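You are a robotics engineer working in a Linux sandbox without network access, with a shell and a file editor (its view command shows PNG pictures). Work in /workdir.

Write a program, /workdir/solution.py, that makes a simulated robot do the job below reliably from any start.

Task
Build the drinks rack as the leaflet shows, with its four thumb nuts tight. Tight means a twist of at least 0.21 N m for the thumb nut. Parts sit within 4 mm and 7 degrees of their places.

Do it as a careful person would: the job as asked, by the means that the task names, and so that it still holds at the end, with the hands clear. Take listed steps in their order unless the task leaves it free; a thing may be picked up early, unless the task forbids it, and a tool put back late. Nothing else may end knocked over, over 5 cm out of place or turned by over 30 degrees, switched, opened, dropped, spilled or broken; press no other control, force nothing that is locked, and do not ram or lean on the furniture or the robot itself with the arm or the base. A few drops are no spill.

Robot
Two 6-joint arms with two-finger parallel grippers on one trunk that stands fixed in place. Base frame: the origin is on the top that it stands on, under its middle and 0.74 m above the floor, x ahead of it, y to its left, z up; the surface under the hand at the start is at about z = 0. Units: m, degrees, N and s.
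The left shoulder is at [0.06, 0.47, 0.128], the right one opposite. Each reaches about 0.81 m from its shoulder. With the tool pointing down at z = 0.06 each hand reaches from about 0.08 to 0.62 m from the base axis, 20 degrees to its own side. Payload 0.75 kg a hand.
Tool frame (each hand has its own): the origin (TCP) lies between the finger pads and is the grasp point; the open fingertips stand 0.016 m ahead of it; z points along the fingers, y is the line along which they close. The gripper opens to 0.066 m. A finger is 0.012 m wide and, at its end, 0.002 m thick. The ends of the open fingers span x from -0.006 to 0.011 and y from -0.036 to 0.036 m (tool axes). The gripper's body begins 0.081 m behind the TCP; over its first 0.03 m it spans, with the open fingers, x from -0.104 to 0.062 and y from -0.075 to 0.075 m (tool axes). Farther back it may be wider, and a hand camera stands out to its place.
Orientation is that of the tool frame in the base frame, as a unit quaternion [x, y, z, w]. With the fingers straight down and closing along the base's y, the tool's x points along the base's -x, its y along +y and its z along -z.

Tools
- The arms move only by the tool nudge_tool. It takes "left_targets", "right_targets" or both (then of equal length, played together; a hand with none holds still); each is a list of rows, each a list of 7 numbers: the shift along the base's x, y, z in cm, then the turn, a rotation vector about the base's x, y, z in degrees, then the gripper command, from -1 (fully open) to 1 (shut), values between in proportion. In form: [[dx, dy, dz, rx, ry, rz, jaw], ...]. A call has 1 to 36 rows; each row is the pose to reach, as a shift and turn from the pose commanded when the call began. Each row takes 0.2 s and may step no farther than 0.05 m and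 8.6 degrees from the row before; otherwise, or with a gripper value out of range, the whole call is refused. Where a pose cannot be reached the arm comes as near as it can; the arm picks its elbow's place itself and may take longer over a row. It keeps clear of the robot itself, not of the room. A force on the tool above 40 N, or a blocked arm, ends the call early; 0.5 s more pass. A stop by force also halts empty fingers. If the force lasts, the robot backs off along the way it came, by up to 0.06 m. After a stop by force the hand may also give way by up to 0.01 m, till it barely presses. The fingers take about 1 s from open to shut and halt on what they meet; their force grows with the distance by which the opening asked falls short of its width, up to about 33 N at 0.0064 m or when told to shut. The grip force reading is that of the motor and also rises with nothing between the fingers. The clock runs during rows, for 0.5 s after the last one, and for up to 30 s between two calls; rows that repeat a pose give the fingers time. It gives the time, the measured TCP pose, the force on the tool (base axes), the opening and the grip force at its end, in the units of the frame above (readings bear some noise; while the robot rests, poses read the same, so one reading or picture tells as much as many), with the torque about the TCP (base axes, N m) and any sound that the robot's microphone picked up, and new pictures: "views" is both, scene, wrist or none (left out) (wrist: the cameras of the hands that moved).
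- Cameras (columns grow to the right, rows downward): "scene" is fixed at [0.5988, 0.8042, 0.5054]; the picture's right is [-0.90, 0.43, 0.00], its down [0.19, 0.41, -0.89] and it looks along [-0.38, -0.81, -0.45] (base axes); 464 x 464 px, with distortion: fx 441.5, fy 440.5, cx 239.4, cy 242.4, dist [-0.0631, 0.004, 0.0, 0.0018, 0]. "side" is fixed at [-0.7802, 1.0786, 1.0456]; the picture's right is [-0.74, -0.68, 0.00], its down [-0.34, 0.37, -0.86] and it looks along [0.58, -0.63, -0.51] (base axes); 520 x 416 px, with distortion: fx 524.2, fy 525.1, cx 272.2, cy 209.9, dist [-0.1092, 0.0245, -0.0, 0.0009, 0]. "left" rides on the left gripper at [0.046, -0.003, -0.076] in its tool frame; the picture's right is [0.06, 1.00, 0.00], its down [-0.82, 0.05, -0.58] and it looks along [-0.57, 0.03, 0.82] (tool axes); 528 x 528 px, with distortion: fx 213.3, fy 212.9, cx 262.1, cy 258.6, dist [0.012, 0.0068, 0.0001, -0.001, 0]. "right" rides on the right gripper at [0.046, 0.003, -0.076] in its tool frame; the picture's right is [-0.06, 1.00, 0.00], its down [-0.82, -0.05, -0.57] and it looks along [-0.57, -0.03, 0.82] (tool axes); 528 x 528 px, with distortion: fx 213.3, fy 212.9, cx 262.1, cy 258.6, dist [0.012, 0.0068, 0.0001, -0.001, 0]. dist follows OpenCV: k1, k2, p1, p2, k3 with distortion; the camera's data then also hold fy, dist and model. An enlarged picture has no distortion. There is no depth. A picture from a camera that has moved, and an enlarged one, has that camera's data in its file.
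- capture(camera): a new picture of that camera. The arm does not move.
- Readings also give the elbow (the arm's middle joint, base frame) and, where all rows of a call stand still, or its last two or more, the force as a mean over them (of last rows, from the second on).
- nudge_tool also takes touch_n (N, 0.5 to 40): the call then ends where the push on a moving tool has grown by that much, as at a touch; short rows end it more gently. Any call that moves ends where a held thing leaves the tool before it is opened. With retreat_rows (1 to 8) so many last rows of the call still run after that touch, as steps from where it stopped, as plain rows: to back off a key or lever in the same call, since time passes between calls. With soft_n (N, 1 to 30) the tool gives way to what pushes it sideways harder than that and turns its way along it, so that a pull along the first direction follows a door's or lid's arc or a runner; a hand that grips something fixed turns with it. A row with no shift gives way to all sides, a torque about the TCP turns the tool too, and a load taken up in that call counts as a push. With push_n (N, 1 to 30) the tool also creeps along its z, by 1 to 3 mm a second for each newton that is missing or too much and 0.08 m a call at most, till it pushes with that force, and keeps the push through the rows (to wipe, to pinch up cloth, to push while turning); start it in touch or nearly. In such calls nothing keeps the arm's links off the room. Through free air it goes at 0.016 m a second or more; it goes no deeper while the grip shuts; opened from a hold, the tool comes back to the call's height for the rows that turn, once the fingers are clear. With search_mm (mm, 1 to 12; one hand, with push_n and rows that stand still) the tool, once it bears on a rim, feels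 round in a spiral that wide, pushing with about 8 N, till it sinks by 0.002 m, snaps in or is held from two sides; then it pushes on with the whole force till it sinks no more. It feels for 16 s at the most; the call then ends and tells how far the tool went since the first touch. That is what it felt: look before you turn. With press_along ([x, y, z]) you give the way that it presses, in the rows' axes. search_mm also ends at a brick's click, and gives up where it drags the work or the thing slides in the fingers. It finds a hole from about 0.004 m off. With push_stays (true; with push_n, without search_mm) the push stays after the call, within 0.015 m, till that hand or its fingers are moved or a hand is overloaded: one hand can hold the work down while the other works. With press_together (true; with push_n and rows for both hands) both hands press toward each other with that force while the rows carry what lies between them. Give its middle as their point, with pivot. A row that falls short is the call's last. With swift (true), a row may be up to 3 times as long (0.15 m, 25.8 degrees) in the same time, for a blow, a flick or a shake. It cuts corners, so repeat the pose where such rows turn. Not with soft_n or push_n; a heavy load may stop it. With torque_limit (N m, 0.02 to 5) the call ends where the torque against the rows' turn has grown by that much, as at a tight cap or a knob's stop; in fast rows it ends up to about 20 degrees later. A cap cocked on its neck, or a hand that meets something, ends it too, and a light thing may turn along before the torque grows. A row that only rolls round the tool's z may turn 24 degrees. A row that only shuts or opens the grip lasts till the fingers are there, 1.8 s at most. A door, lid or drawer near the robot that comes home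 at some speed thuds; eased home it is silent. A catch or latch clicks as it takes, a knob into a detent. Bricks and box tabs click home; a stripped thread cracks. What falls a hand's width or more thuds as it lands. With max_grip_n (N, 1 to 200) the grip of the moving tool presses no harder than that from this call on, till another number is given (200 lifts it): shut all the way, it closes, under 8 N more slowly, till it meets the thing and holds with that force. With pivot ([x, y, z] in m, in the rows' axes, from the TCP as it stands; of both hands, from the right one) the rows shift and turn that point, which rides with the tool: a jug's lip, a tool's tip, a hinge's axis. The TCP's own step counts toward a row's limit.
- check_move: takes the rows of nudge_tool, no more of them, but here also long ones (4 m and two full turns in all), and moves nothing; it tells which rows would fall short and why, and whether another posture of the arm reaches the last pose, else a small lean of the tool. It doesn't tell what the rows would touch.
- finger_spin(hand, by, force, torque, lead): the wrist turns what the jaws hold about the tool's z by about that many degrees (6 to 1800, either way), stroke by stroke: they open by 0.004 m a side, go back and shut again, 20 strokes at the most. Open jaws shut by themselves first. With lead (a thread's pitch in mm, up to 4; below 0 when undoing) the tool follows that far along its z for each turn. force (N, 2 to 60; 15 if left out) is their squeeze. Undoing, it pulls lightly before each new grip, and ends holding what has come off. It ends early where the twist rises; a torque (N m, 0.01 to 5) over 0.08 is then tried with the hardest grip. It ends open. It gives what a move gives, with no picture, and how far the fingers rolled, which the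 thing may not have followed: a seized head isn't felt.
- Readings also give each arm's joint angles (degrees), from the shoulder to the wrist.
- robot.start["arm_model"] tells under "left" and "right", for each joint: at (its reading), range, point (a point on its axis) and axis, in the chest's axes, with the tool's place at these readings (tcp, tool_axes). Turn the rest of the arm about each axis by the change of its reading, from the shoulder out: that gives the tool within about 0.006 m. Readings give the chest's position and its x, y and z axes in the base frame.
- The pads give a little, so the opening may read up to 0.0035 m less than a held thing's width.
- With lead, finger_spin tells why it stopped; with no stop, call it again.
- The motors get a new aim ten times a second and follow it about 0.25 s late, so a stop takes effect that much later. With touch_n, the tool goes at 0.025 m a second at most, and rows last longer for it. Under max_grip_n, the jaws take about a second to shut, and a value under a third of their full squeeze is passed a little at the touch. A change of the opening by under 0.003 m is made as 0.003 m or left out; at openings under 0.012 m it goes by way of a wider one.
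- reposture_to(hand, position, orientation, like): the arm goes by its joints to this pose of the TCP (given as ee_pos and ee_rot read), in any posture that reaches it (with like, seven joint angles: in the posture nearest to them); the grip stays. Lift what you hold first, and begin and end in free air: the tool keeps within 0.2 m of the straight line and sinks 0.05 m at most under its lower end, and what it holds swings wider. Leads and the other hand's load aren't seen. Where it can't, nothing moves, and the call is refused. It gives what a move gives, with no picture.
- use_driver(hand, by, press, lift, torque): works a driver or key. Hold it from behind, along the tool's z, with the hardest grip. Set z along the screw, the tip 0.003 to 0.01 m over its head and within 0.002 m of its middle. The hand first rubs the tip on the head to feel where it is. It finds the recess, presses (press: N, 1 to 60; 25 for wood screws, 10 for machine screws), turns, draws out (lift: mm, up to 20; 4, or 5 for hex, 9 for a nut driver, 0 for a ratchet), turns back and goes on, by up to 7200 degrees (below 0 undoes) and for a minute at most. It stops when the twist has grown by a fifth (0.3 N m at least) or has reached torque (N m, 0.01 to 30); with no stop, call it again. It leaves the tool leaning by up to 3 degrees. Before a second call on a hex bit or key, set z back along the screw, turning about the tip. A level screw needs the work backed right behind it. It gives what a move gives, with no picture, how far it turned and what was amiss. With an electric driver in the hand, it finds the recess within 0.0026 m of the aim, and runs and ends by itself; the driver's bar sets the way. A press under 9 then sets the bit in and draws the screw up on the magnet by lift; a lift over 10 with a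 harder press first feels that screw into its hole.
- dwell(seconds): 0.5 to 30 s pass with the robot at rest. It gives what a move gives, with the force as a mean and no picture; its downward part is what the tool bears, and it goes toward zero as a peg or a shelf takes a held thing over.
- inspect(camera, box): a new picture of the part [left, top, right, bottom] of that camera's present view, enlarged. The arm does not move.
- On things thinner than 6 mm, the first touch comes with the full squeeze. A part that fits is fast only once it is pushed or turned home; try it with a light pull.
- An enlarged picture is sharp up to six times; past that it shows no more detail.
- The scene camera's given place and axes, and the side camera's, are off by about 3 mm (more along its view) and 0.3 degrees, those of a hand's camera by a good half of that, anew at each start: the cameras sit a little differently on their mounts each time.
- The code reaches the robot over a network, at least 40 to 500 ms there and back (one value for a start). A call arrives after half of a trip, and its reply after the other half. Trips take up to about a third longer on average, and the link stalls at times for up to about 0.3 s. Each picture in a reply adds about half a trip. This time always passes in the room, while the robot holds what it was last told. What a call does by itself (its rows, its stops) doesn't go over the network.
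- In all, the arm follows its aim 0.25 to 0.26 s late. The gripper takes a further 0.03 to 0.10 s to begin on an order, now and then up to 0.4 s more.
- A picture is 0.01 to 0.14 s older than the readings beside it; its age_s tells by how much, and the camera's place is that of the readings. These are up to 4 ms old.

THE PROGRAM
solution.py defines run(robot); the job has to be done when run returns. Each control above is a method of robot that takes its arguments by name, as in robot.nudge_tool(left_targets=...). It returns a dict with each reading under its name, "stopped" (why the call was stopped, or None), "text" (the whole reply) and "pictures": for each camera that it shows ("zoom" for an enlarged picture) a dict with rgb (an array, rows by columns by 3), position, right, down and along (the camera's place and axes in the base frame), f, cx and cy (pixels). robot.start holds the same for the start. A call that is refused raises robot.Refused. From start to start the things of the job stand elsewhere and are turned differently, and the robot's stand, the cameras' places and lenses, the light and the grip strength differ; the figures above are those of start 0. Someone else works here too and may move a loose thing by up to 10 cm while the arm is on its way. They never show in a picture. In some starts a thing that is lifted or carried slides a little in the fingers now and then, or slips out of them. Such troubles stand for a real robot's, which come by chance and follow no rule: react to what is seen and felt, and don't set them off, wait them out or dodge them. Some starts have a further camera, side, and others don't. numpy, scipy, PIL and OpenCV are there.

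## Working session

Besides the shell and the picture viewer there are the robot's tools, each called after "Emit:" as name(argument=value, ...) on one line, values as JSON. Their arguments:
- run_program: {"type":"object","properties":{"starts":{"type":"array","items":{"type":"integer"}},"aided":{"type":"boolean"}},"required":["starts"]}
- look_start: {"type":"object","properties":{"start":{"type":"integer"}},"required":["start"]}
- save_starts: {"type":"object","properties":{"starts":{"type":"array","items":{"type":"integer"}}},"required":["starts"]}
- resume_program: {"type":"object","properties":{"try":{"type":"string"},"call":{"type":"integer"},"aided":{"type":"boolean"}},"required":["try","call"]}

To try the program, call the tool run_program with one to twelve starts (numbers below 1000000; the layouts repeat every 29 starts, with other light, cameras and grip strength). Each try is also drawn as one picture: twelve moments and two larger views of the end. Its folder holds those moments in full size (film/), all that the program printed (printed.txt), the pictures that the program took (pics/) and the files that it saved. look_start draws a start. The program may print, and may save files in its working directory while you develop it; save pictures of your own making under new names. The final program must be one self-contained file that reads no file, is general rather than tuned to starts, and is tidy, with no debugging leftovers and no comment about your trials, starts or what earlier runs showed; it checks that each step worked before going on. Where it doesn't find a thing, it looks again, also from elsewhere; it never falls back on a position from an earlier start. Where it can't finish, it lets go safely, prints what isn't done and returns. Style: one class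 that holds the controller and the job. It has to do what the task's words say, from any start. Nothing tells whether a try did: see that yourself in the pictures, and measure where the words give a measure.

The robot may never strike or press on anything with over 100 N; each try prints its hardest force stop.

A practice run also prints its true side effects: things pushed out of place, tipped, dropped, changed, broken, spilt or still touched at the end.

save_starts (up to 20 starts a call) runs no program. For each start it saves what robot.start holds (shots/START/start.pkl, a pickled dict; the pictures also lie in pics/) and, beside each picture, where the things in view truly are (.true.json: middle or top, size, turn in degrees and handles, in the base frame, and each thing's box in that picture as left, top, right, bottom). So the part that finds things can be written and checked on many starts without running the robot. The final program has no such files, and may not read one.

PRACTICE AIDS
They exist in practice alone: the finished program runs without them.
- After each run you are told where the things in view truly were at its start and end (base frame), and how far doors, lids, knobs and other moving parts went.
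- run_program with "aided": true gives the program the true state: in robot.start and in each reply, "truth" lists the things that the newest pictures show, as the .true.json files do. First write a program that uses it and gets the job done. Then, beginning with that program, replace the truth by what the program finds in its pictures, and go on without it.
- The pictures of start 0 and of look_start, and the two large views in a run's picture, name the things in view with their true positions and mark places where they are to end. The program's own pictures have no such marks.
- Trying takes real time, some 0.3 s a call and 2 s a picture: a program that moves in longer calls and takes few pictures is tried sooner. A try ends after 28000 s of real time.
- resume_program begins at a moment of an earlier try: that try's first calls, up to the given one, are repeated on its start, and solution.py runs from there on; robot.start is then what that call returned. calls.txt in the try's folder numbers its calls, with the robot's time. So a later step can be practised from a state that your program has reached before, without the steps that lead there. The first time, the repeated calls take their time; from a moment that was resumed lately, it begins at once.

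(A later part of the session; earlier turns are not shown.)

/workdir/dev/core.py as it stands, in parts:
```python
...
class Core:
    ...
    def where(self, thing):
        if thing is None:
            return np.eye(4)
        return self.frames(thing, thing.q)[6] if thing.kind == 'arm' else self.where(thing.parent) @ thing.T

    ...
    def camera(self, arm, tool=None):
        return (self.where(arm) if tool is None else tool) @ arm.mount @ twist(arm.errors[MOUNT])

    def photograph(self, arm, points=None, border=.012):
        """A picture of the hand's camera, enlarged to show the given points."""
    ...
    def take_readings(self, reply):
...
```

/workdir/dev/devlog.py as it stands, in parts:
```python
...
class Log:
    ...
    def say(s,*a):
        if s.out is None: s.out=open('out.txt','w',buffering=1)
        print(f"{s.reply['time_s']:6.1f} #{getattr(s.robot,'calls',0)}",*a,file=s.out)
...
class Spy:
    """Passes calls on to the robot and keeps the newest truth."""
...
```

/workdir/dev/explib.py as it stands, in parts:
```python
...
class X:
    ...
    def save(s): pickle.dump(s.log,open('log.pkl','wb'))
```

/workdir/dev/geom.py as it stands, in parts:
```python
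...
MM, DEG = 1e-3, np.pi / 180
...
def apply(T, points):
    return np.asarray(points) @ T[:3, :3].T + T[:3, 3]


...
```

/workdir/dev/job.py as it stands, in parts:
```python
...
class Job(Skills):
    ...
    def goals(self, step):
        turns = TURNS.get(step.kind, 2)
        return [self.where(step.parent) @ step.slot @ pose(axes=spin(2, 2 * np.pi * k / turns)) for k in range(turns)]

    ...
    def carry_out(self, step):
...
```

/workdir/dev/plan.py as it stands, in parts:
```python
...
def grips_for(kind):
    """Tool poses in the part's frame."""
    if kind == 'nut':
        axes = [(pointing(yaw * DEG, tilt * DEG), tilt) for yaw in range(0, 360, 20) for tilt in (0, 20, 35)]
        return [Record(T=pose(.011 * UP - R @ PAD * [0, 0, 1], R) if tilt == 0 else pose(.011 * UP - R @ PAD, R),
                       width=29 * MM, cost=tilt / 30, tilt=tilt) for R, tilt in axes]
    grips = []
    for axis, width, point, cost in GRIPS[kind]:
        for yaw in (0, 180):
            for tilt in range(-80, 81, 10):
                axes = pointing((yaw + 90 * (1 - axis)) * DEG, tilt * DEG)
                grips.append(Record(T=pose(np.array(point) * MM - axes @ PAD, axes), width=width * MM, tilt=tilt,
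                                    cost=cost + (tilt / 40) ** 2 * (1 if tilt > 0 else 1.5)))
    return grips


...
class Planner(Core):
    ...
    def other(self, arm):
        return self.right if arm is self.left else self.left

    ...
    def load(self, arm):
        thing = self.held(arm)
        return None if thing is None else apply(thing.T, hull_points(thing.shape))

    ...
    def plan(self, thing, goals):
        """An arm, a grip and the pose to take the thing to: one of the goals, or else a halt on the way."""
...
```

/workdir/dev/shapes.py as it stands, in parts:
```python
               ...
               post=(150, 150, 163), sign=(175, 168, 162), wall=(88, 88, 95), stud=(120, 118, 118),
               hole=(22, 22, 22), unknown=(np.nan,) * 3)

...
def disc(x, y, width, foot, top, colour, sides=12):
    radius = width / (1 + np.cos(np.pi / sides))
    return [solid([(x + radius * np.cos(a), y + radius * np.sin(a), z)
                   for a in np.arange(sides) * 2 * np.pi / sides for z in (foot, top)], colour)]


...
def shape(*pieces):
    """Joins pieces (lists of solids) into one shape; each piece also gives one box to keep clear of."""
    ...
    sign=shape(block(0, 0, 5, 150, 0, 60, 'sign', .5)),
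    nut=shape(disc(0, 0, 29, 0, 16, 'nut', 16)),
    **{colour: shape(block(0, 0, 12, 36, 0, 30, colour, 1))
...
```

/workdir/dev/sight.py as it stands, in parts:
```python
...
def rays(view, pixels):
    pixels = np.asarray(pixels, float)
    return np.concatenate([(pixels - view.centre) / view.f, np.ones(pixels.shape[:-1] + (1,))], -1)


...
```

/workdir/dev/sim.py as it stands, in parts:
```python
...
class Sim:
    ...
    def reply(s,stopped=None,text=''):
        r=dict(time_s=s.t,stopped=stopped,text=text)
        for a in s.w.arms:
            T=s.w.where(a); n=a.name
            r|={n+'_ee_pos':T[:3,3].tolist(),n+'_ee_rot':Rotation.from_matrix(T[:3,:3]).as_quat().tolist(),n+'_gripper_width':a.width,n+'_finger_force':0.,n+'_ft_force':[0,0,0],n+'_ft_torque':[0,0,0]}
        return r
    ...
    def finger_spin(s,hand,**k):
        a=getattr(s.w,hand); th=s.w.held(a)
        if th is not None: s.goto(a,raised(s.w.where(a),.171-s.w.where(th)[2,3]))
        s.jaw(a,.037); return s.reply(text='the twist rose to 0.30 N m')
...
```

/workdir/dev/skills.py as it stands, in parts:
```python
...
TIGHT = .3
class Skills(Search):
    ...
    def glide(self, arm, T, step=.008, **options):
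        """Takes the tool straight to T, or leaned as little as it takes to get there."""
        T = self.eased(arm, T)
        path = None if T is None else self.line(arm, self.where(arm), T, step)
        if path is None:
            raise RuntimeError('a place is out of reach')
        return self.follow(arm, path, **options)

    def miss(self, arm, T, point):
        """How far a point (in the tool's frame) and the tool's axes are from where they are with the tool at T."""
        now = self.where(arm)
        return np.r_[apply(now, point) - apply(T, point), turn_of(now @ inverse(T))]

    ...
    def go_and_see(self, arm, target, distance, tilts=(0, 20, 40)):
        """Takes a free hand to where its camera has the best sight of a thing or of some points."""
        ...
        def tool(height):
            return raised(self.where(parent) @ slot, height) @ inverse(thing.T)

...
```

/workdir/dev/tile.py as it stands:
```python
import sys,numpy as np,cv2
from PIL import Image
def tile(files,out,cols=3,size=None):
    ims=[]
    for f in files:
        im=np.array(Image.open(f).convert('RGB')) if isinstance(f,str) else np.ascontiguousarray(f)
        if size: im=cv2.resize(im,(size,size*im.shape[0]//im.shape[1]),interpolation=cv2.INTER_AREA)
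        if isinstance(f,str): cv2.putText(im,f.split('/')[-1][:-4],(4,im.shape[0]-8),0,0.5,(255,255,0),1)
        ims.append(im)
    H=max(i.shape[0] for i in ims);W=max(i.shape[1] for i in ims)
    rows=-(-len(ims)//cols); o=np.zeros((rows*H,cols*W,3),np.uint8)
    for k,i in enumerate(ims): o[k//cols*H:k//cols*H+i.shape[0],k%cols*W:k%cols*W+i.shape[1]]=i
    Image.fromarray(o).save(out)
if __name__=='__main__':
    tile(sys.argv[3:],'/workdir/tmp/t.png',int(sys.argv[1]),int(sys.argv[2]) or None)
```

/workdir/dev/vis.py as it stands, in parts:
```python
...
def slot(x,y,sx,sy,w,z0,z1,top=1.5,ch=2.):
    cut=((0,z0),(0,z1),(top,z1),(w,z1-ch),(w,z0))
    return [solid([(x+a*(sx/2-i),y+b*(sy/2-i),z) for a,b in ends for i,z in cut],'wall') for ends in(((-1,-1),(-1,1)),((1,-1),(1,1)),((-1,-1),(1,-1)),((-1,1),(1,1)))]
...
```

View /workdir/runs/018_start3/film.png

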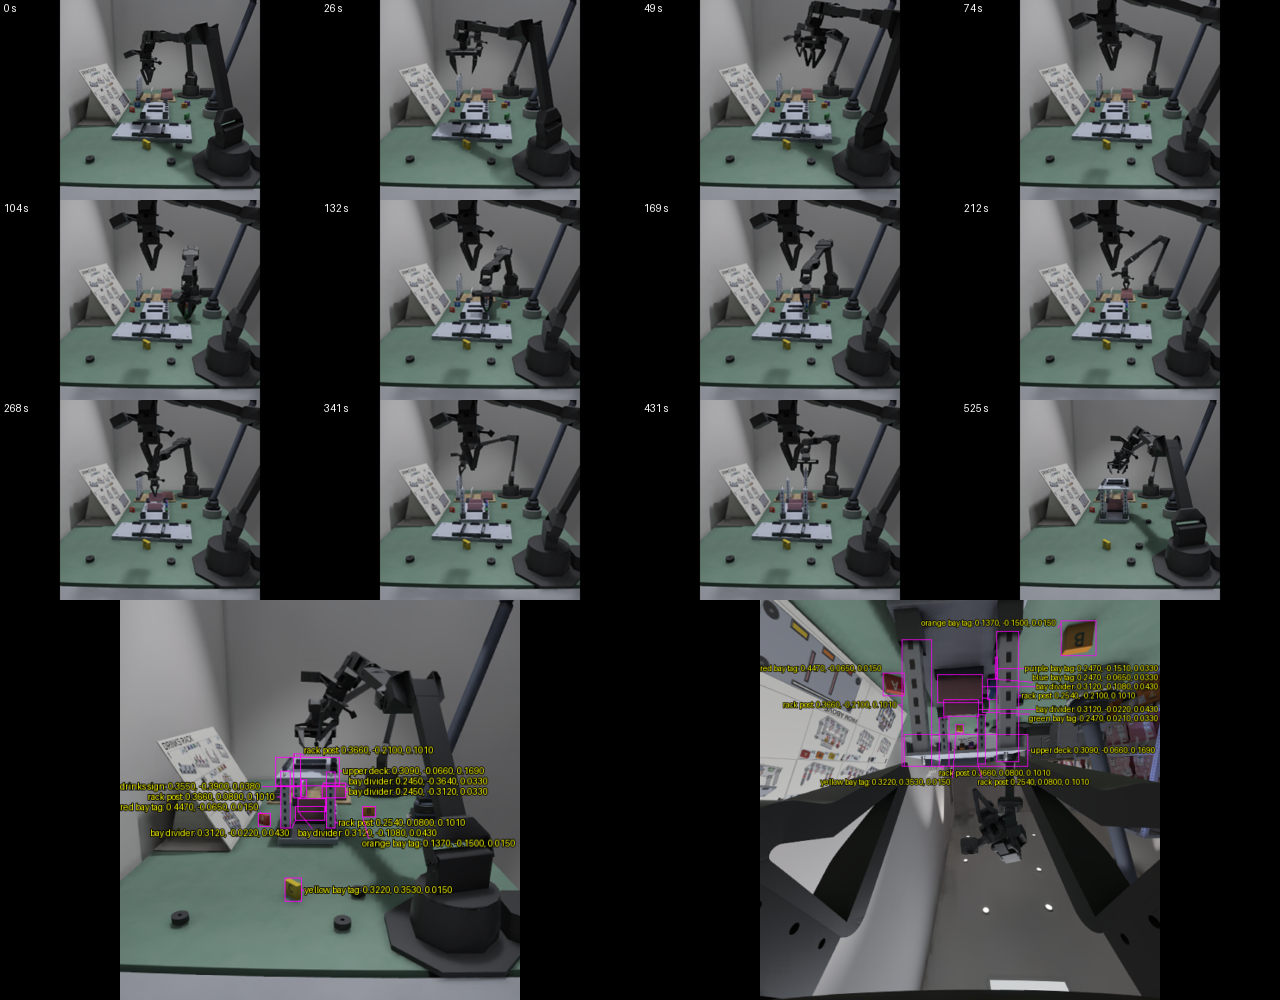

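```bash
cd /workdir; cat > solution.py <<'E'
import sys,os; os.environ['OMP_NUM_THREADS']='1'; sys.path.insert(0,'/workdir/dev')
from devlog import *
from job import *
import traceback
class X(Log,Job):
    def shot(s,name,arm,pts):
        v=s.photograph(arm,pts); Image.fromarray((255*(v.rgb/255.)**.7).astype(np.uint8)).save(name+'.jpg')
    def screw(s,arm,thing,tool):
        o=s.other(arm); top=apply(tool(0.006)@thing.T,np.array(list(product((-.015,.015),(-.015,.015),(0,.02)))))
        s.go_and_see(o,top,.16,(30,45,60)); s.shot('a0',o,top); s.save()
        for k,h in enumerate((.011,.006,.002)):
            s.glide(arm,tool(h),.002,free=False); s.say('down',h,s.miss(arm,tool(0),thing.T[:3,3])*U,s.reply[arm.name+'_ft_force']); s.shot(f'b{k}',o,top)
            if s.miss(arm,tool(0),thing.T[:3,3])[2]>h+.003: break
        for k in range(6):
            r=s.robot.finger_spin(hand=arm.name,by=360 if k<2 else 1800,lead=1,torque=TIGHT,force=15); s.take_readings(r)
            s.say('SPIN',r['text'],s.miss(arm,tool(0),thing.T[:3,3])*U); s.shot(f'c{k}',o,top)
            if r['stopped']: break
        raise RuntimeError('end')
def run(robot):
    s=X(Spy(robot)); s.restore('/workdir/runs/018_start3/state290.pkl')
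    try:
        s.carry_out(s.steps[10])
    except Exception: s.say(traceback.format_exc()); s.save()
E
python3 - <<'E'
import sys,os; sys.path.insert(0,'/workdir/dev'); sys.path.insert(0,'/workdir')
import pickle, solution
from job import *
class R: start=pickle.load(open('/workdir/shots/3/start.pkl','rb')); Refused=Exception
s=solution.X(R); s.restore('/workdir/runs/018_start3/state290.pkl')
for st in s.steps[10:]:
    for t in s.everything:
        if t.kind==st.kind and not t.done:
            p=s.plan(t,s.goals(st)); print(st.kind,st.slot[:3,3],s.where(t)[:3,3].round(3),p and (p.arm.name,p.grip.tilt,round(p.cost,1),p.halt,p.place[:3,3].round(3)))
E
```

```text
nut [0.06 0.14 0.02] [ 0.14  0.1  -0.  ] ('left', 0, np.float64(0.0), False, array([0.37, 0.08, 0.17]))
nut [0.06 0.14 0.02] [ 0.21  0.35 -0.  ] ('left', 0, np.float64(0.0), False, array([0.37, 0.08, 0.17]))
nut [0.06 0.14 0.02] [ 0.24  0.45 -0.  ] ('left', 0, np.float64(0.0), False, array([0.37, 0.08, 0.17]))
nut [0.06 0.14 0.02] [0.51 0.45 0.  ] ('left', 0, np.float64(0.0), False, array([0.37, 0.08, 0.17]))
nut [-0.06  0.14  0.02] [ 0.14  0.1  -0.  ] ('left', 0, np.float64(0.0), False, array([0.26, 0.08, 0.17]))
nut [-0.06  0.14  0.02] [ 0.21  0.35 -0.  ] ('left', 0, np.float64(0.0), False, array([0.26, 0.08, 0.17]))
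nut [-0.06  0.14  0.02] [ 0.24  0.45 -0.  ] ('left', 0, np.float64(0.0), False, array([0.26, 0.08, 0.17]))
nut [-0.06  0.14  0.02] [0.51 0.45 0.  ] ('left', 0, np.float64(0.0), False, array([0.26, 0.08, 0.17]))
nut [ 0.06 -0.14  0.02] [ 0.14  0.1  -0.  ] ('right', 0, np.float64(0.4), False, array([ 0.37, -0.21,  0.17]))
nut [ 0.06 -0.14  0.02] [ 0.21  0.35 -0.  ] ('left', 0, np.float64(6.0), True, array([ 0.14, -0.  ,  0.  ]))
nut [ 0.06 -0.14  0.02] [ 0.24  0.45 -0.  ] ('left', 0, np.float64(6.1), True, array([ 0.14, -0.  ,  0.  ]))
nut [ 0.06 -0.14  0.02] [0.51 0.45 0.  ] ('left', 0, np.float64(6.1), True, array([ 0.14, -0.  ,  0.  ]))
nut [-0.06 -0.14  0.02] [ 0.14  0.1  -0.  ] ('right', 0, np.float64(0.4), False, array([ 0.26, -0.21,  0.17]))
nut [-0.06 -0.14  0.02] [ 0.21  0.35 -0.  ] ('left', 0, np.float64(6.0), True, array([ 0.14, -0.  ,  0.  ]))
nut [-0.06 -0.14  0.02] [ 0.24  0.45 -0.  ] ('left', 0, np.float64(6.1), True, array([ 0.14, -0.  ,  0.  ]))
nut [-0.06 -0.14  0.02] [0.51 0.45 0.  ] ('left', 0, np.float64(6.1), True, array([ 0.14, -0.  ,  0.  ]))
sign [0.06 0.   0.02] [ 0.36 -0.39  0.01] ('right', 10, np.float64(0.5), False, array([ 0.38, -0.07,  0.17]))
divider [0.   0.04 0.02] [ 0.25 -0.31  0.01] ('right', 10, np.float64(0.5), False, array([ 0.32, -0.02,  0.17]))
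divider [0.   0.04 0.02] [ 0.25 -0.37  0.01] ('right', 10, np.float64(0.4), False, array([ 0.32, -0.02,  0.17]))
divider [ 0.   -0.04  0.02] [ 0.25 -0.31  0.01] ('right', 0, np.float64(0.1), False, array([ 0.32, -0.11,  0.17]))
divider [ 0.   -0.04  0.02] [ 0.25 -0.37  0.01] ('right', 0, np.float64(0.1), False, array([ 0.32, -0.11,  0.17]))
red [-0.06  0.09  0.02] [ 0.45 -0.07 -0.  ] ('right', 30, np.float64(2.2), False, array([0.25, 0.02, 0.17]))
orange [-0.06  0.    0.02] [ 0.14 -0.15 -0.  ] ('right', 0, np.float64(0.3), False, array([ 0.25, -0.07,  0.17]))
yellow [-0.06 -0.09  0.02] [ 0.33  0.35 -0.  ] ('left', -40, np.float64(3.7), False, array([ 0.25, -0.15,  0.17]))
```

Emit:
resume_program(try="018_start3", call=290, aided=true)

```text
start 3: the program crashed; ended at 525 s after 0 calls; force stops 0; side effects: none; picture: runs/019_start3/film.png
truly, at the start (base frame, m): upper deck middle [0.304, 0.227, 0.015], turned -4.0 degrees; rack post middle [0.445, -0.303, 0.091], turned -90.0 degrees; bay divider middle [0.245, -0.312, 0.033], turned -90.0 degrees; rack post middle [0.445, -0.361, 0.091], turned -90.0 degrees; bay divider middle [0.245, -0.364, 0.033], turned -90.0 degrees; rack post middle [0.445, -0.419, 0.091], turned -90.0 degrees; bay divider middle [0.245, -0.416, 0.033], turned -90.0 degrees; rack post middle [0.445, -0.477, 0.091], turned -90.0 degrees; bay divider middle [0.245, -0.468, 0.033], turned -90.0 degrees; red bay tag middle [0.447, -0.065, 0.015], turned 143.0 degrees; orange bay tag middle [0.137, -0.15, 0.015], turned -175.0 degrees; yellow bay tag middle [0.322, 0.353, 0.015], turned -46.0 degrees; green bay tag middle [0.141, 0.044, 0.015], turned -127.0 degrees; blue bay tag middle [0.431, -0.173, 0.015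], turned -177.0 degrees; purple bay tag middle [0.114, -0.203, 0.015], turned -31.0 degrees; drinks sign middle [0.355, -0.39, 0.038], turned -90.0 degrees
truly, at the end (base frame, m): upper deck middle [0.309, -0.066, 0.169], turned -90.0 degrees; rack post middle [0.254, -0.21, 0.101], turned 0.0 degrees; bay divider middle [0.245, -0.312, 0.033], turned -90.0 degrees; rack post middle [0.366, -0.21, 0.101], turned -90.0 degrees; bay divider middle [0.245, -0.364, 0.033], turned -90.0 degrees; rack post middle [0.366, 0.08, 0.101], turned 0.0 degrees; bay divider middle [0.312, -0.108, 0.043], turned -90.0 degrees; rack post middle [0.254, 0.08, 0.101], turned 0.0 degrees; bay divider middle [0.312, -0.022, 0.043], turned -90.0 degrees; red bay tag middle [0.447, -0.065, 0.015], turned 143.0 degrees; orange bay tag middle [0.137, -0.15, 0.015], turned -175.0 degrees; yellow bay tag middle [0.322, 0.353, 0.015], turned -46.0 degrees; green bay tag middle [0.247, 0.021, 0.033], turned -90.0 degrees; blue bay tag middle [0.247, -0.065, 0.033], turned -90.0 degrees; purple bay tag middle [0.247, -0.151, 0.033], turned -90.0 degrees; drinks sign middle [0.355, -0.39, 0.038], turned -90.0 degrees
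Traceback (most recent call last):
  File "solution.py", line 20, in run
    s=X(Spy(robot)); s.restore('/workdir/runs/018_start3/state290.pkl')
  File "/workdir/dev/job.py", line 6, in __init__
    super().__init__(robot)
    ~~~~~~~~~~~~~~~~^^^^^^^
  File "/workdir/dev/core.py", line 41, in __init__
    picture = robot.start['pictures'][arm.name]
              ~~~~~~~~~~~~~~~~~~~~~~~^^^^^^^^^^
KeyError: 'left'
```

```bash
cd /workdir; cat >> dev/devlog.py <<'E'
def resumed(cls,robot,path):
    from plan import grips_for,DEPTH
    s=cls.__new__(cls); s.robot=Spy(robot); s.restore(path); s.grips={k:grips_for(k) for k in DEPTH}
    return s
E
sed -i "s#s=X(Spy(robot)); s.restore(\(.*\))#s=resumed(X,robot,\1)#" solution.py; tail -5 solution.py; grep -n "robot.start" dev/{core,plan,search,skills,job}.py
```

```text
def run(robot):
    s=resumed(X,robot,'/workdir/runs/018_start3/state290.pkl')
    try:
        s.carry_out(s.steps[10])
    except Exception: s.say(traceback.format_exc()); s.save()
dev/core.py:39:        self.take_readings(robot.start)
dev/core.py:41:            picture = robot.start['pictures'][arm.name]
dev/core.py:59:        start = self.robot.start
```

Emit:
resume_program(try="018_start3", call=290, aided=true)

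```text
start 3: the program ran to its end; ended at 536 s after 3 calls; force stops 0; side effects: none; picture: runs/020_start3/film.png
truly, at the start (base frame, m): upper deck middle [0.304, 0.227, 0.015], turned -4.0 degrees; rack post middle [0.445, -0.303, 0.091], turned -90.0 degrees; bay divider middle [0.245, -0.312, 0.033], turned -90.0 degrees; rack post middle [0.445, -0.361, 0.091], turned -90.0 degrees; bay divider middle [0.245, -0.364, 0.033], turned -90.0 degrees; rack post middle [0.445, -0.419, 0.091], turned -90.0 degrees; bay divider middle [0.245, -0.416, 0.033], turned -90.0 degrees; rack post middle [0.445, -0.477, 0.091], turned -90.0 degrees; bay divider middle [0.245, -0.468, 0.033], turned -90.0 degrees; red bay tag middle [0.447, -0.065, 0.015], turned 143.0 degrees; orange bay tag middle [0.137, -0.15, 0.015], turned -175.0 degrees; yellow bay tag middle [0.322, 0.353, 0.015], turned -46.0 degrees; green bay tag middle [0.141, 0.044, 0.015], turned -127.0 degrees; blue bay tag middle [0.431, -0.173, 0.015], turned -177.0 degrees; purple bay tag middle [0.114, -0.203, 0.015], turned -31.0 degrees; drinks sign middle [0.355, -0.39, 0.038], turned -90.0 degrees
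truly, at the end (base frame, m): upper deck middle [0.309, -0.066, 0.169], turned -90.0 degrees; rack post middle [0.254, -0.21, 0.101], turned 0.0 degrees; bay divider middle [0.245, -0.312, 0.033], turned -90.0 degrees; rack post middle [0.366, -0.21, 0.101], turned -90.0 degrees; bay divider middle [0.245, -0.364, 0.033], turned -90.0 degrees; rack post middle [0.366, 0.08, 0.101], turned 0.0 degrees; bay divider middle [0.312, -0.108, 0.043], turned -90.0 degrees; rack post middle [0.254, 0.08, 0.101], turned 0.0 degrees; bay divider middle [0.312, -0.022, 0.043], turned -90.0 degrees; red bay tag middle [0.447, -0.065, 0.015], turned 143.0 degrees; orange bay tag middle [0.137, -0.15, 0.015], turned -175.0 degrees; yellow bay tag middle [0.322, 0.353, 0.015], turned -46.0 degrees; blue bay tag middle [0.247, -0.065, 0.033], turned -90.0 degrees; purple bay tag middle [0.247, -0.151, 0.033], turned -90.0 degrees; drinks sign middle [0.355, -0.39, 0.038], turned -90.0 degrees; thumb nut middle [0.233, 0.454, 0.008], turned -94.0 degrees
```

```bash
cd /workdir; cat runs/020_start3/out.txt | cut -c1-250; ls runs/020_start3
```

```text
 523.9 #0 PLAN nut left tilt 0 0.029 0.0 False [505.79 447.03   0.  ] [371.45  78.22 171.57]
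 535.5 #3   pic94 left nut score 0.38 n 139 surprise 1.4 [ 1.22  1.04  2.03  0.03 -1.76  2.53] REJECT
 535.5 #3 Traceback (most recent call last):
  File "solution.py", line 22, in run
    s.carry_out(s.steps[10])
    ~~~~~~~~~~~^^^^^^^^^^^^^
  File "/workdir/dev/job.py", line 48, in carry_out
    self.move(thing, plan, None if plan.halt else step.parent)
    ~~~~~~~~~^^^^^^^^^^^^^^^^^^^^^^^^^^^^^^^^^^^^^^^^^^^^^^^^^
  File "/workdir/dev/job.py", line 37, in move
    self.pick(plan.arm, thing, plan.grip)
    ~~~~~~~~~^^^^^^^^^^^^^^^^^^^^^^^^^^^^
  File "/workdir/dev/skills.py", line 136, in pick
    self.locate(arm, thing)
    ~~~~~~~~~~~^^^^^^^^^^^^
  File "/workdir/dev/skills.py", line 122, in locate
    raise RuntimeError(f'the {thing.kind} is not where it was')
RuntimeError: the nut is not where it was

 535.5 #3 SAVED 293
calls.txt
film
film.png
fit094.jpg
out.txt
pics
printed.txt
solution.py
state293.pkl
```

View /workdir/runs/020_start3/fit094.jpg

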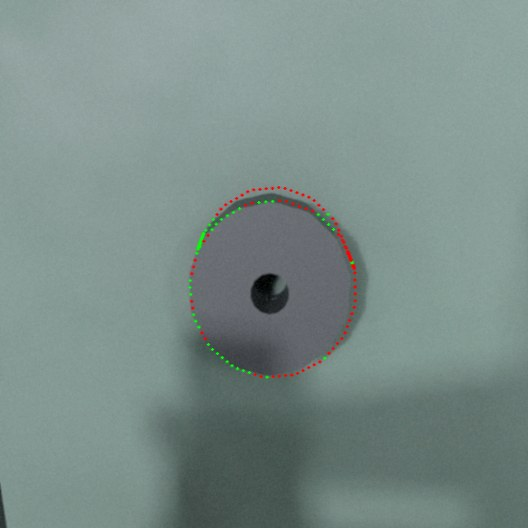

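```bash
cd /workdir; ls runs/020_start3/pics | tail; python3 - <<'E'
from PIL import Image
import numpy as np,glob,json
f=sorted(glob.glob('/workdir/runs/020_start3/pics/*.png'))[-1]; print(f,open(f[:-3]+'json').read())
im=np.array(Image.open(f).convert('RGB')); print(im[250,270],im[150,270],im[197,270],im[280,362],im[350,230])
Image.fromarray(im[170:400,160:390]).resize((920,920),Image.BICUBIC).save('/workdir/tmp/t.png')
E
grep -h -A12 '"thumb nut"' shots/*/pics/*.true.json | head -40; grep -l "thumb nut" shots/*/pics/*.true.json | wc -l
```

```text
335_zoom.json
335_zoom.png
338_zoom.json
338_zoom.png
/workdir/runs/020_start3/pics/338_zoom.png {"position": [0.47, 0.4513, 0.17], "right": [0.0427, 0.9983, -0.0391], "down": [0.8354, -0.0142, 0.5494], "along": [0.5479, -0.0561, -0.8346], "f": 817.4, "cx": 275.5, "cy": 646.9, "age_s": 0.029}
[69 73 81] [ 98 119 115] [41 52 51] [61 77 75] [38 40 44]
0
```

View /workdir/tmp/t.png

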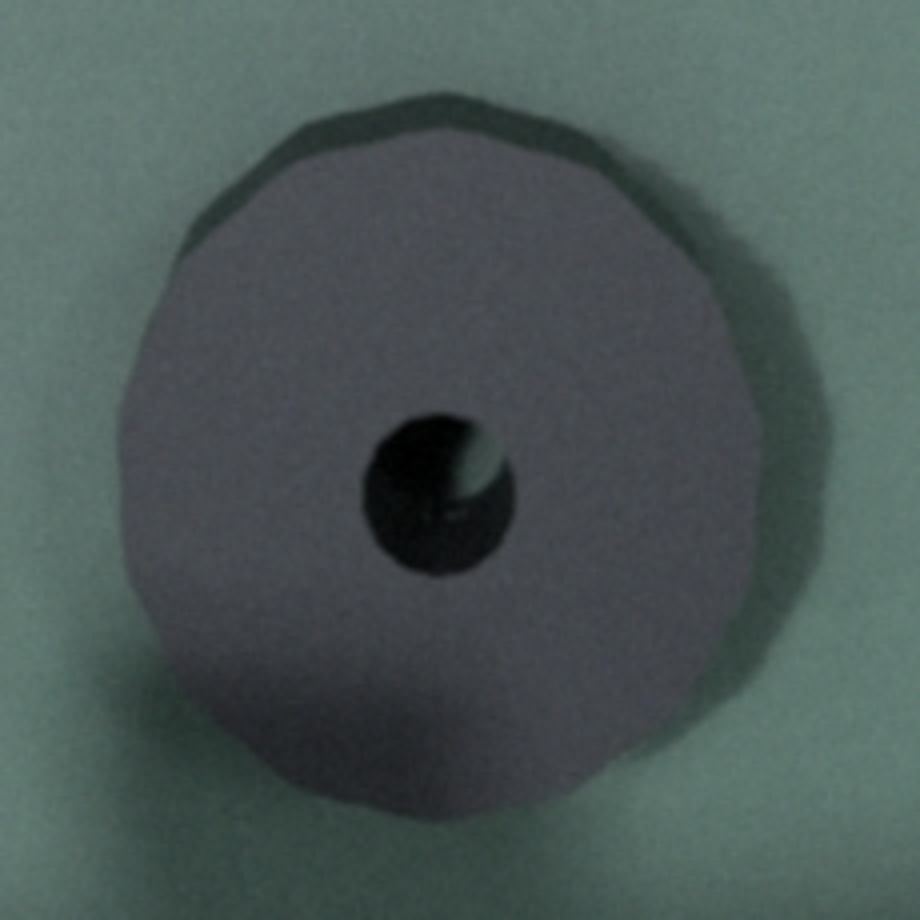

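```bash
cd /workdir; cat > tmp/n.py <<'E'
import sys,os; sys.path.insert(0,'/workdir/dev'); sys.path.insert(0,'/workdir')
import pickle, solution
from devlog import *
from job import *
class R: start={}; Refused=Exception
s=resumed(solution.X,R,'/workdir/runs/020_start3/state293.pkl')
C=s.camera(s.left); print(C)
v=Record(f=817.4,centre=np.array([275.5,646.9]))
def bp(px,z):
    r=rays(v,(np.array(px)+.5)/4-.5+[160,170])@C[:3,:3].T
    return (C[:3,3]+r*((z-C[2,3])/r[:,2:]))[:,:2]*1000
top=[(440,128),(597,170),(710,278),(762,428),(755,585),(680,720),(565,795),(435,822),(300,790),(190,705),(125,575),(118,420),(180,265),(295,165)]
for z in(.012,.016,.02):
    P=bp(top,z); c=P.mean(0); print(z,c,np.linalg.norm(P-c,axis=1))
    print(bp([(440,93),(305,125),(192,225),(590,132)],0)-P[[0,13,12,1]])
P=bp([(440,413),(440,577),(362,495),(517,495)],.016); print(P-P.mean(0),P.mean(0))
E
python3 tmp/n.py
```

```text
[[ 0.11  0.8   0.58  0.47]
 [ 0.99 -0.09 -0.06  0.45]
 [ 0.01  0.59 -0.81  0.17]
 [ 0.    0.    0.    1.  ]]
0.012 [508.72 447.4 ] [14.69 14.73 14.73 14.56 14.77 14.74 14.35 14.36 14.45 14.64 14.6  14.54 14.61 14.62]
[[ 0.16 -0.01]
 [ 0.05  0.03]
 [ 0.27 -0.25]
 [ 0.16  0.15]]
0.016 [507.83 447.5 ] [14.31 14.35 14.35 14.19 14.38 14.36 13.98 13.99 14.07 14.26 14.22 14.16 14.23 14.25]
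[[ 0.67 -0.06]
 [ 0.58 -0.19]
 [ 0.88 -0.61]
 [ 0.73  0.26]]
0.02 [506.94 447.6 ] [13.93 13.97 13.97 13.81 14.   13.98 13.61 13.62 13.7  13.88 13.85 13.79 13.86 13.87]
[[ 1.19 -0.12]
 [ 1.12 -0.4 ]
 [ 1.5  -0.97]
 [ 1.31  0.37]]
[[-3.31  0.39]
 [ 3.36 -0.37]
 [-0.4  -3.36]
 [ 0.35  3.34]] [507.68 447.53]
```

```bash
cd /workdir; grep -h "FOUND nut" -B6 runs/018_start*/out.txt | grep -E "pic.* nut" | awk '{print $3}' | uniq | tr '\n' ' '; for k in 0 3 7 9; do grep "FOUND nut" -B1 runs/018_start$k/out.txt | grep pic | awk -v k=$k '{printf "runs/018_start%d/fit%03d.jpg\n",k,substr($3,4)}'; done > tmp/l.txt; python3 dev/tile.py 4 400 $(cat tmp/l.txt)
```

```text
pic11 pic12 pic14 pic18 pic12 pic18 pic23 pic24 pic7 pic8 pic15 pic16 pic10 pic15 pic16 pic21 
```

View /workdir/tmp/t.png

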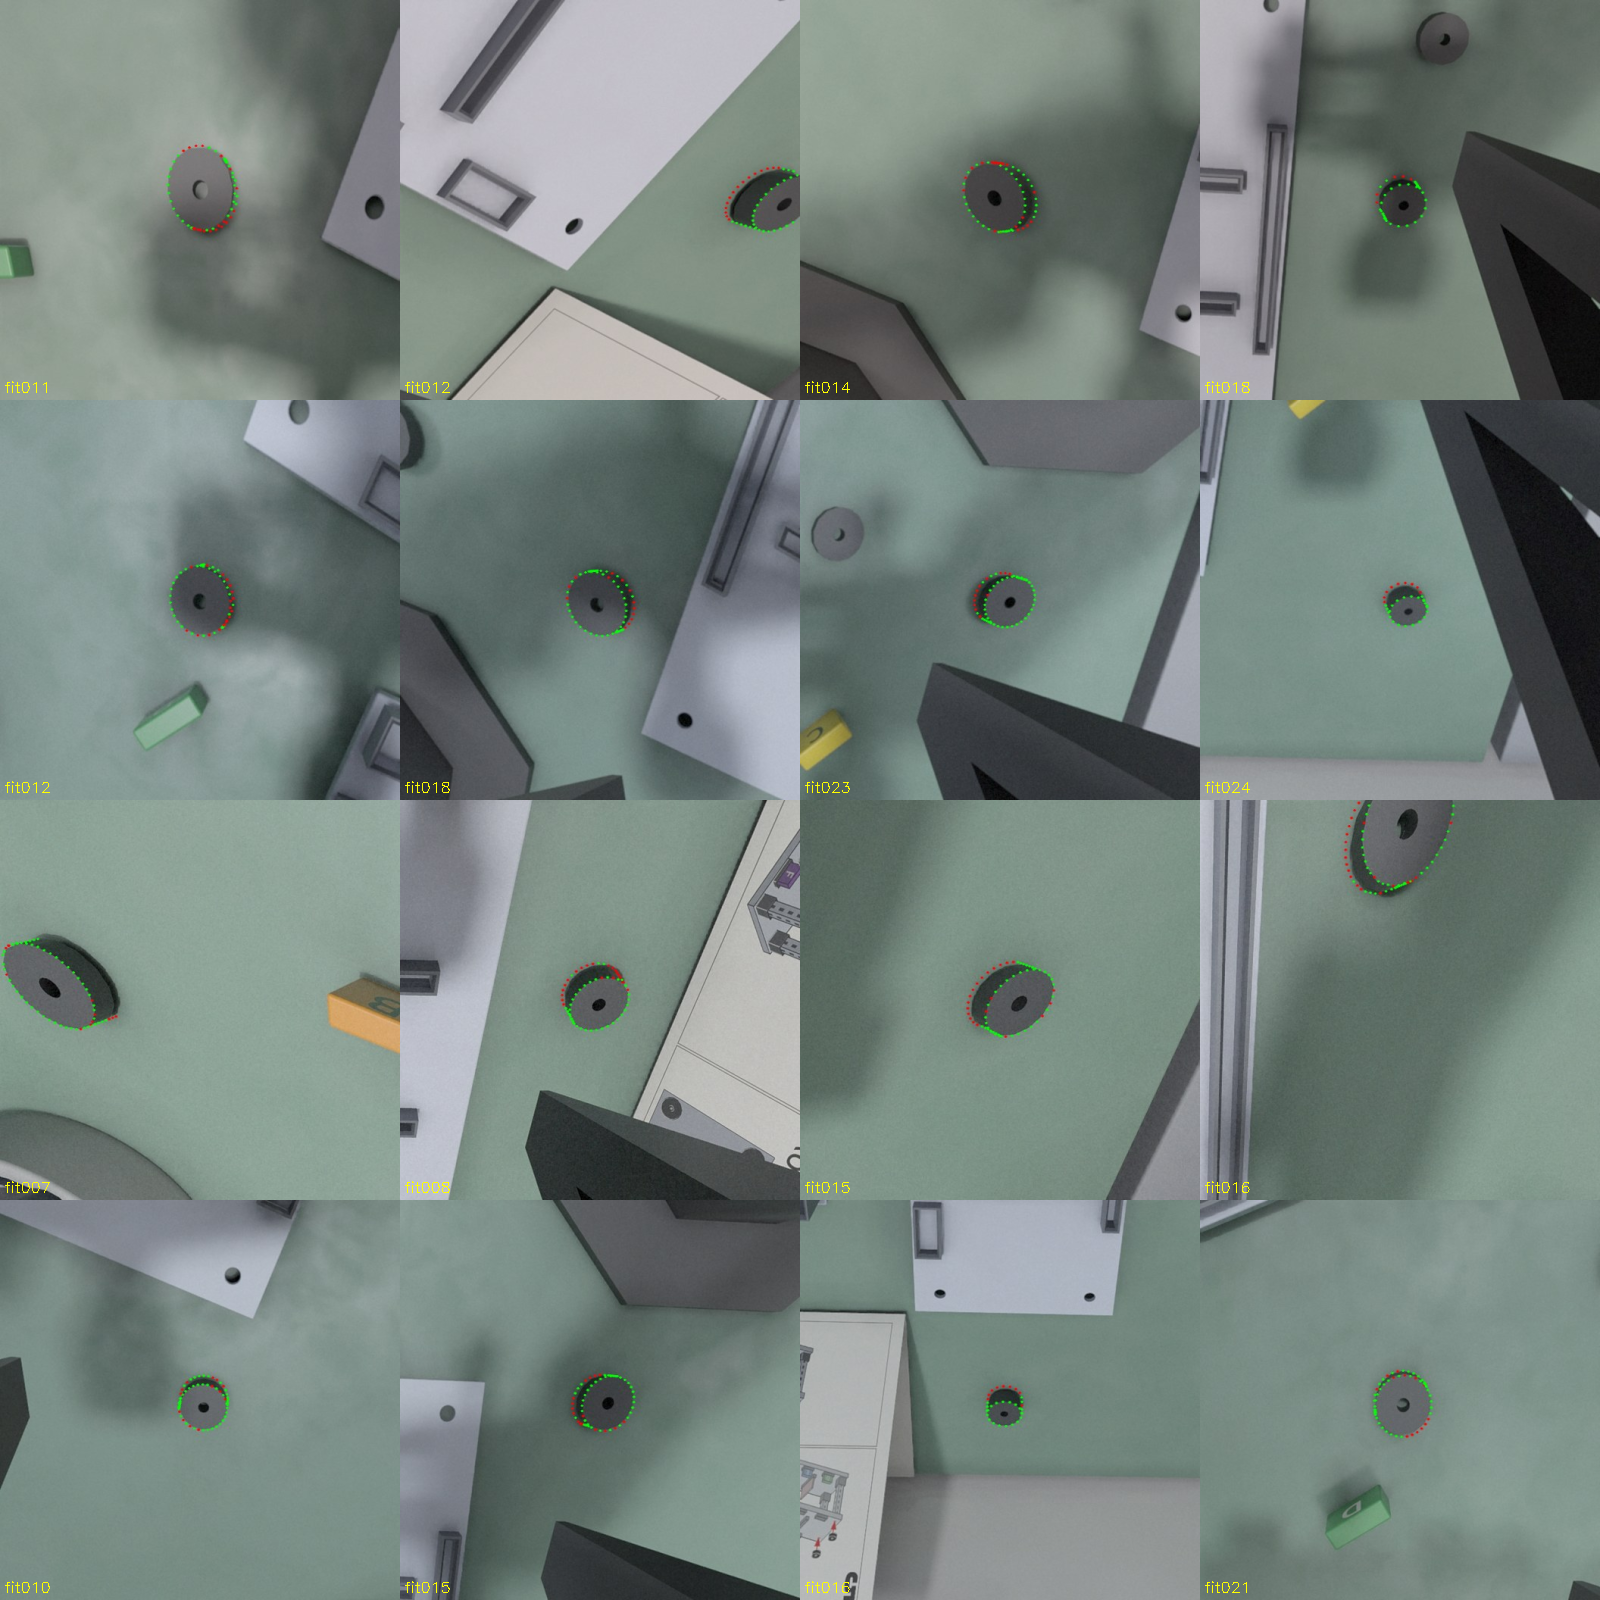

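```bash
cd /workdir; python3 - <<'E'
from PIL import Image
import numpy as np,glob
a=[]
for k,n,box in((7,7,(0,140,200,340)),(0,12,(378,170,528,320)),(9,16,(220,220,320,320))):
    f=sorted(glob.glob(f'runs/018_start{k}/pics/*zoom.png'))
    best=min(f,key=lambda g:np.abs(255*(np.array(Image.open(g).convert('RGB'))/255.)**.7-np.array(Image.open(f'runs/018_start{k}/fit{n:03d}.jpg'))).mean()); print(best)
    im=Image.open(best).convert('RGB').crop(box).resize((600,600),Image.BICUBIC); a.append((255*(np.array(im)/255.)**.5).astype(np.uint8))
Image.fromarray(np.hstack(a)).save('tmp/t.png')
E
```

```text
runs/018_start7/pics/016_zoom.png
runs/018_start0/pics/024_zoom.png
runs/018_start9/pics/032_zoom.png
```

View /workdir/tmp/t.png

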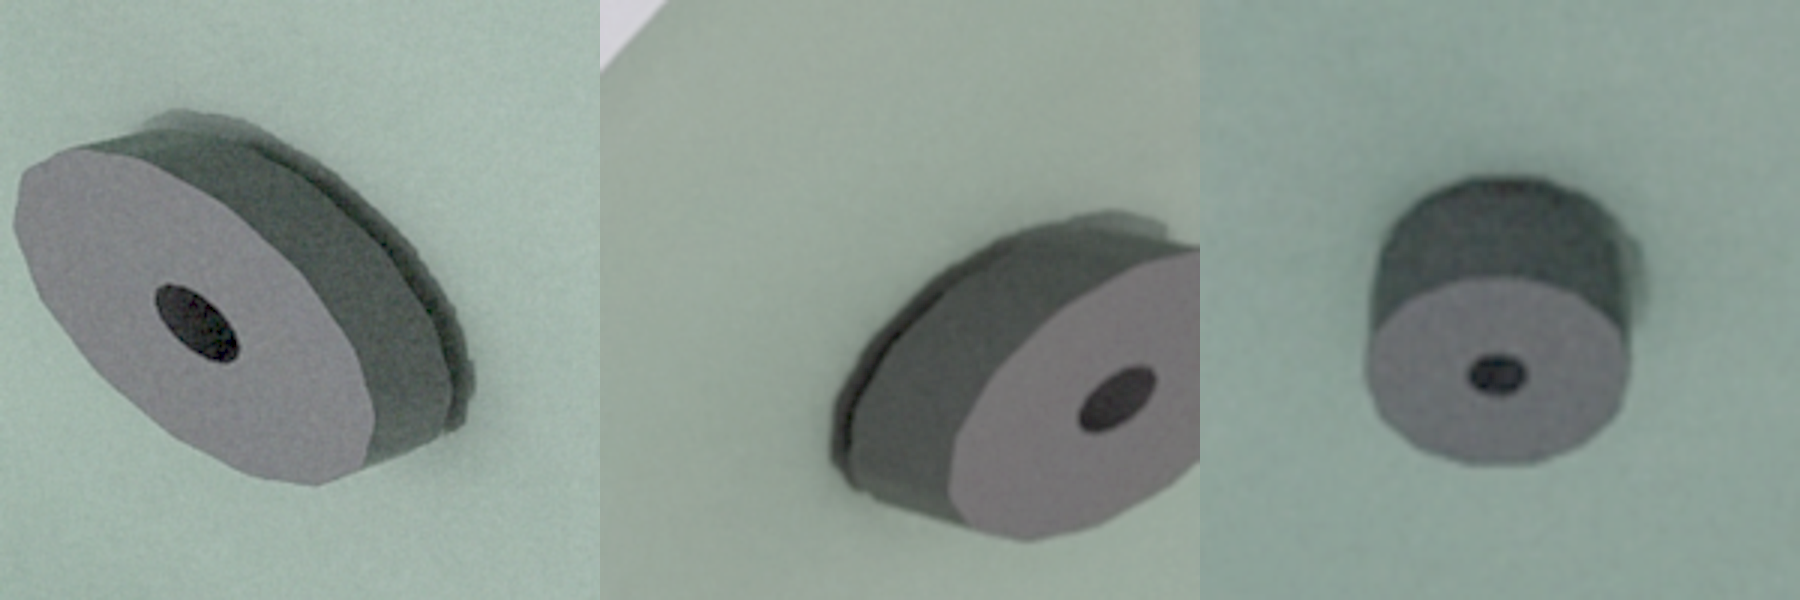

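```bash
cd /workdir; python3 - <<'E'
p='dev/shapes.py'; s=open(p).read()
s=s.replace("nut=shape(disc(0, 0, 29, 0, 16, 'nut', 16)),","nut=shape(disc(0, 0, 28.3, 4, 16, 'nut', 20) + disc(0, 0, 6.7, 0, 16.05, 'hole')),")
s=s.replace("hole=(22, 22, 22)","hole=(18, 18, 18)")
open(p,'w').write(s)
p='dev/plan.py'; s=open(p).read()
s=s.replace("width=29 * MM","width=28.3 * MM")
open(p,'w').write(s)
E
```

```text
(no output)
```

Emit:
resume_program(try="018_start3", call=290, aided=true)

```text
start 3: the program ran to its end; ended at 669 s after 29 calls; force stops 0; side effects: rack nut2 is still touched; picture: runs/021_start3/film.png
truly, at the start (base frame, m): upper deck middle [0.304, 0.227, 0.015], turned -4.0 degrees; rack post middle [0.445, -0.303, 0.091], turned -90.0 degrees; bay divider middle [0.245, -0.312, 0.033], turned -90.0 degrees; rack post middle [0.445, -0.361, 0.091], turned -90.0 degrees; bay divider middle [0.245, -0.364, 0.033], turned -90.0 degrees; rack post middle [0.445, -0.419, 0.091], turned -90.0 degrees; bay divider middle [0.245, -0.416, 0.033], turned -90.0 degrees; rack post middle [0.445, -0.477, 0.091], turned -90.0 degrees; bay divider middle [0.245, -0.468, 0.033], turned -90.0 degrees; red bay tag middle [0.447, -0.065, 0.015], turned 143.0 degrees; orange bay tag middle [0.137, -0.15, 0.015], turned -175.0 degrees; yellow bay tag middle [0.322, 0.353, 0.015], turned -46.0 degrees; green bay tag middle [0.141, 0.044, 0.015], turned -127.0 degrees; blue bay tag middle [0.431, -0.173, 0.015], turned -177.0 degrees; purple bay tag middle [0.114, -0.203, 0.015], turned -31.0 degrees; drinks sign middle [0.355, -0.39, 0.038], turned -90.0 degrees
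truly, at the end (base frame, m): upper deck middle [0.312, -0.069, 0.17], turned -91.0 degrees; rack post middle [0.254, -0.211, 0.101], turned 0.0 degrees; bay divider middle [0.245, -0.312, 0.033], turned -90.0 degrees; rack post middle [0.366, -0.212, 0.101], turned -90.0 degrees; bay divider middle [0.245, -0.364, 0.033], turned -90.0 degrees; rack post middle [0.369, 0.077, 0.102], turned 0.0 degrees; bay divider middle [0.312, -0.108, 0.043], turned -90.0 degrees; rack post middle [0.255, 0.079, 0.101], turned 0.0 degrees; bay divider middle [0.312, -0.022, 0.043], turned -90.0 degrees; red bay tag middle [0.447, -0.065, 0.015], turned 143.0 degrees; orange bay tag middle [0.137, -0.15, 0.015], turned -175.0 degrees; yellow bay tag middle [0.322, 0.353, 0.015], turned -46.0 degrees; blue bay tag middle [0.247, -0.065, 0.033], turned -90.0 degrees; purple bay tag middle [0.247, -0.151, 0.033], turned -90.0 degrees; drinks sign middle [0.355, -0.39, 0.038], turned -90.0 degrees; thumb nut middle [0.233, 0.454, 0.008], turned -94.0 degrees
```

```bash
cd /workdir; cat runs/021_start3/out.txt | grep -vE "^(left|right)_(ee|joint|elbow)|^right_|^chest" | cut -c1-330; cd runs/021_start3; python3 ../../dev/tile.py 4 400 a0.jpg b?.jpg c?.jpg fit09[5-9].jpg
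```

```text
 523.9 #0 PLAN nut left tilt 0 0.028300000000000002 0.0 False [505.79 447.03   0.  ] [371.45  78.22 171.57]
 535.6 #3   pic94 left nut score 0.76 n 144 surprise 1.4 [ 0.74  0.96  2.31 -0.11 -0.19  0.15] 
 538.4 #4   settle [ 1.93 -0.21 -0.79  0.15  0.15  0.02]
 540.1 #5   settle [ 0.16  0.6   0.67  0.2   0.15 -0.12]
 542.1 #6   gripped 0.026 33.0 [-0.13  0.81 -0.13  0.09  0.05 -0.35]
 544.9 #9   pic95 left nut score 0.85 n 143 surprise 0.8 [ 0.34  0.61  1.07 -0.84  0.31 -0.47] 
 544.9 #9   in hand True [-1.3   0.29  0.42 -0.04 -0.91 -0.55]
 551.7 #11   pic96 left deck score 0.75 n 130 surprise 1.4 [-0.04  0.78 -0.81 -0.2   0.12 -0.01] 
 551.7 #12   pic97 left nut score 0.87 n 145 surprise 0.2 [ 0.05 -0.02  0.3   0.24  0.03 -0.1 ] 
 551.7 #12   in hand True [-1.48  0.34  0.6   0.01 -0.66 -0.65]
 554.4 #13   settle [-1.6   0.94  4.23 -0.51 -0.31  0.16]
 555.5 #14   settle [-0.88 -0.34 -2.29 -0.13  0.13  0.14]
 556.6 #15   settle [ 0.84  0.98 -2.22  0.49  0.05 -0.  ]
 557.6 #16   settle [-0.66  0.34  2.09 -0.2  -0.22  0.  ]
 568.0 #19 SAVED 309
 570.9 #20 down 0.011 [0.71 0.53 6.08 0.63 0.5  0.05] [-1.7, 2.2, -1.1]
 572.4 #22 down 0.006 [ 1.62 -0.06  3.65  0.36  0.24  0.07] [5.0, -5.4, -1.4]
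 574.2 #24 down 0.002 [ 1.17 -1.11  4.18 -0.38 -0.13  0.04] [5.2, -5.5, 2.4]
 611.0 #26 SPIN time_s: 611.0
left_ft_force: [-2.5, 2.6, -0.9]
left_mean force: [-2.39, 2.98, -1.79]
left_ft_torque: [-0.05, -0.01, 0.06]
left_gripper_width: 0.0415
left_finger_force: 0.1
fingers rolled: 360.0
strokes: 5 [  -0.41   -0.48    0.71   -0.77    0.63 -117.58]
 668.5 #28 SPIN time_s: 668.5
left_ft_force: [1.3, 1.8, 0.2]
left_mean force: [0.39, 1.87, 1.35]
left_ft_torque: [-0.05, 0.01, -0.01]
left_gripper_width: 0.0
left_finger_force: 12.6
fingers rolled: 210.0
strokes: 3
stopped: the grip shut on nothing [ 12.58  17.17  -9.92   1.23   0.72 -34.06]
 668.5 #29 Traceback (most recent call last):
  File "solution.py", line 22, in run
    s.carry_out(s.steps[10])
    ~~~~~~~~~~~^^^^^^^^^^^^^
  File "/workdir/dev/job.py", line 48, in carry_out
    self.move(thing, plan, None if plan.halt else step.parent)
    ~~~~~~~~~^^^^^^^^^^^^^^^^^^^^^^^^^^^^^^^^^^^^^^^^^^^^^^^^^
  File "/workdir/dev/job.py", line 38, in move
    self.put(plan.arm, thing, parent, slot)
    ~~~~~~~~^^^^^^^^^^^^^^^^^^^^^^^^^^^^^^^
  File "/workdir/dev/skills.py", line 182, in put
    return self.screw(arm, thing, tool)
           ~~~~~~~~~~^^^^^^^^^^^^^^^^^^
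  File "solution.py", line 18, in screw
    raise RuntimeError('end')
RuntimeError: end

 668.5 #29 SAVED 319
```

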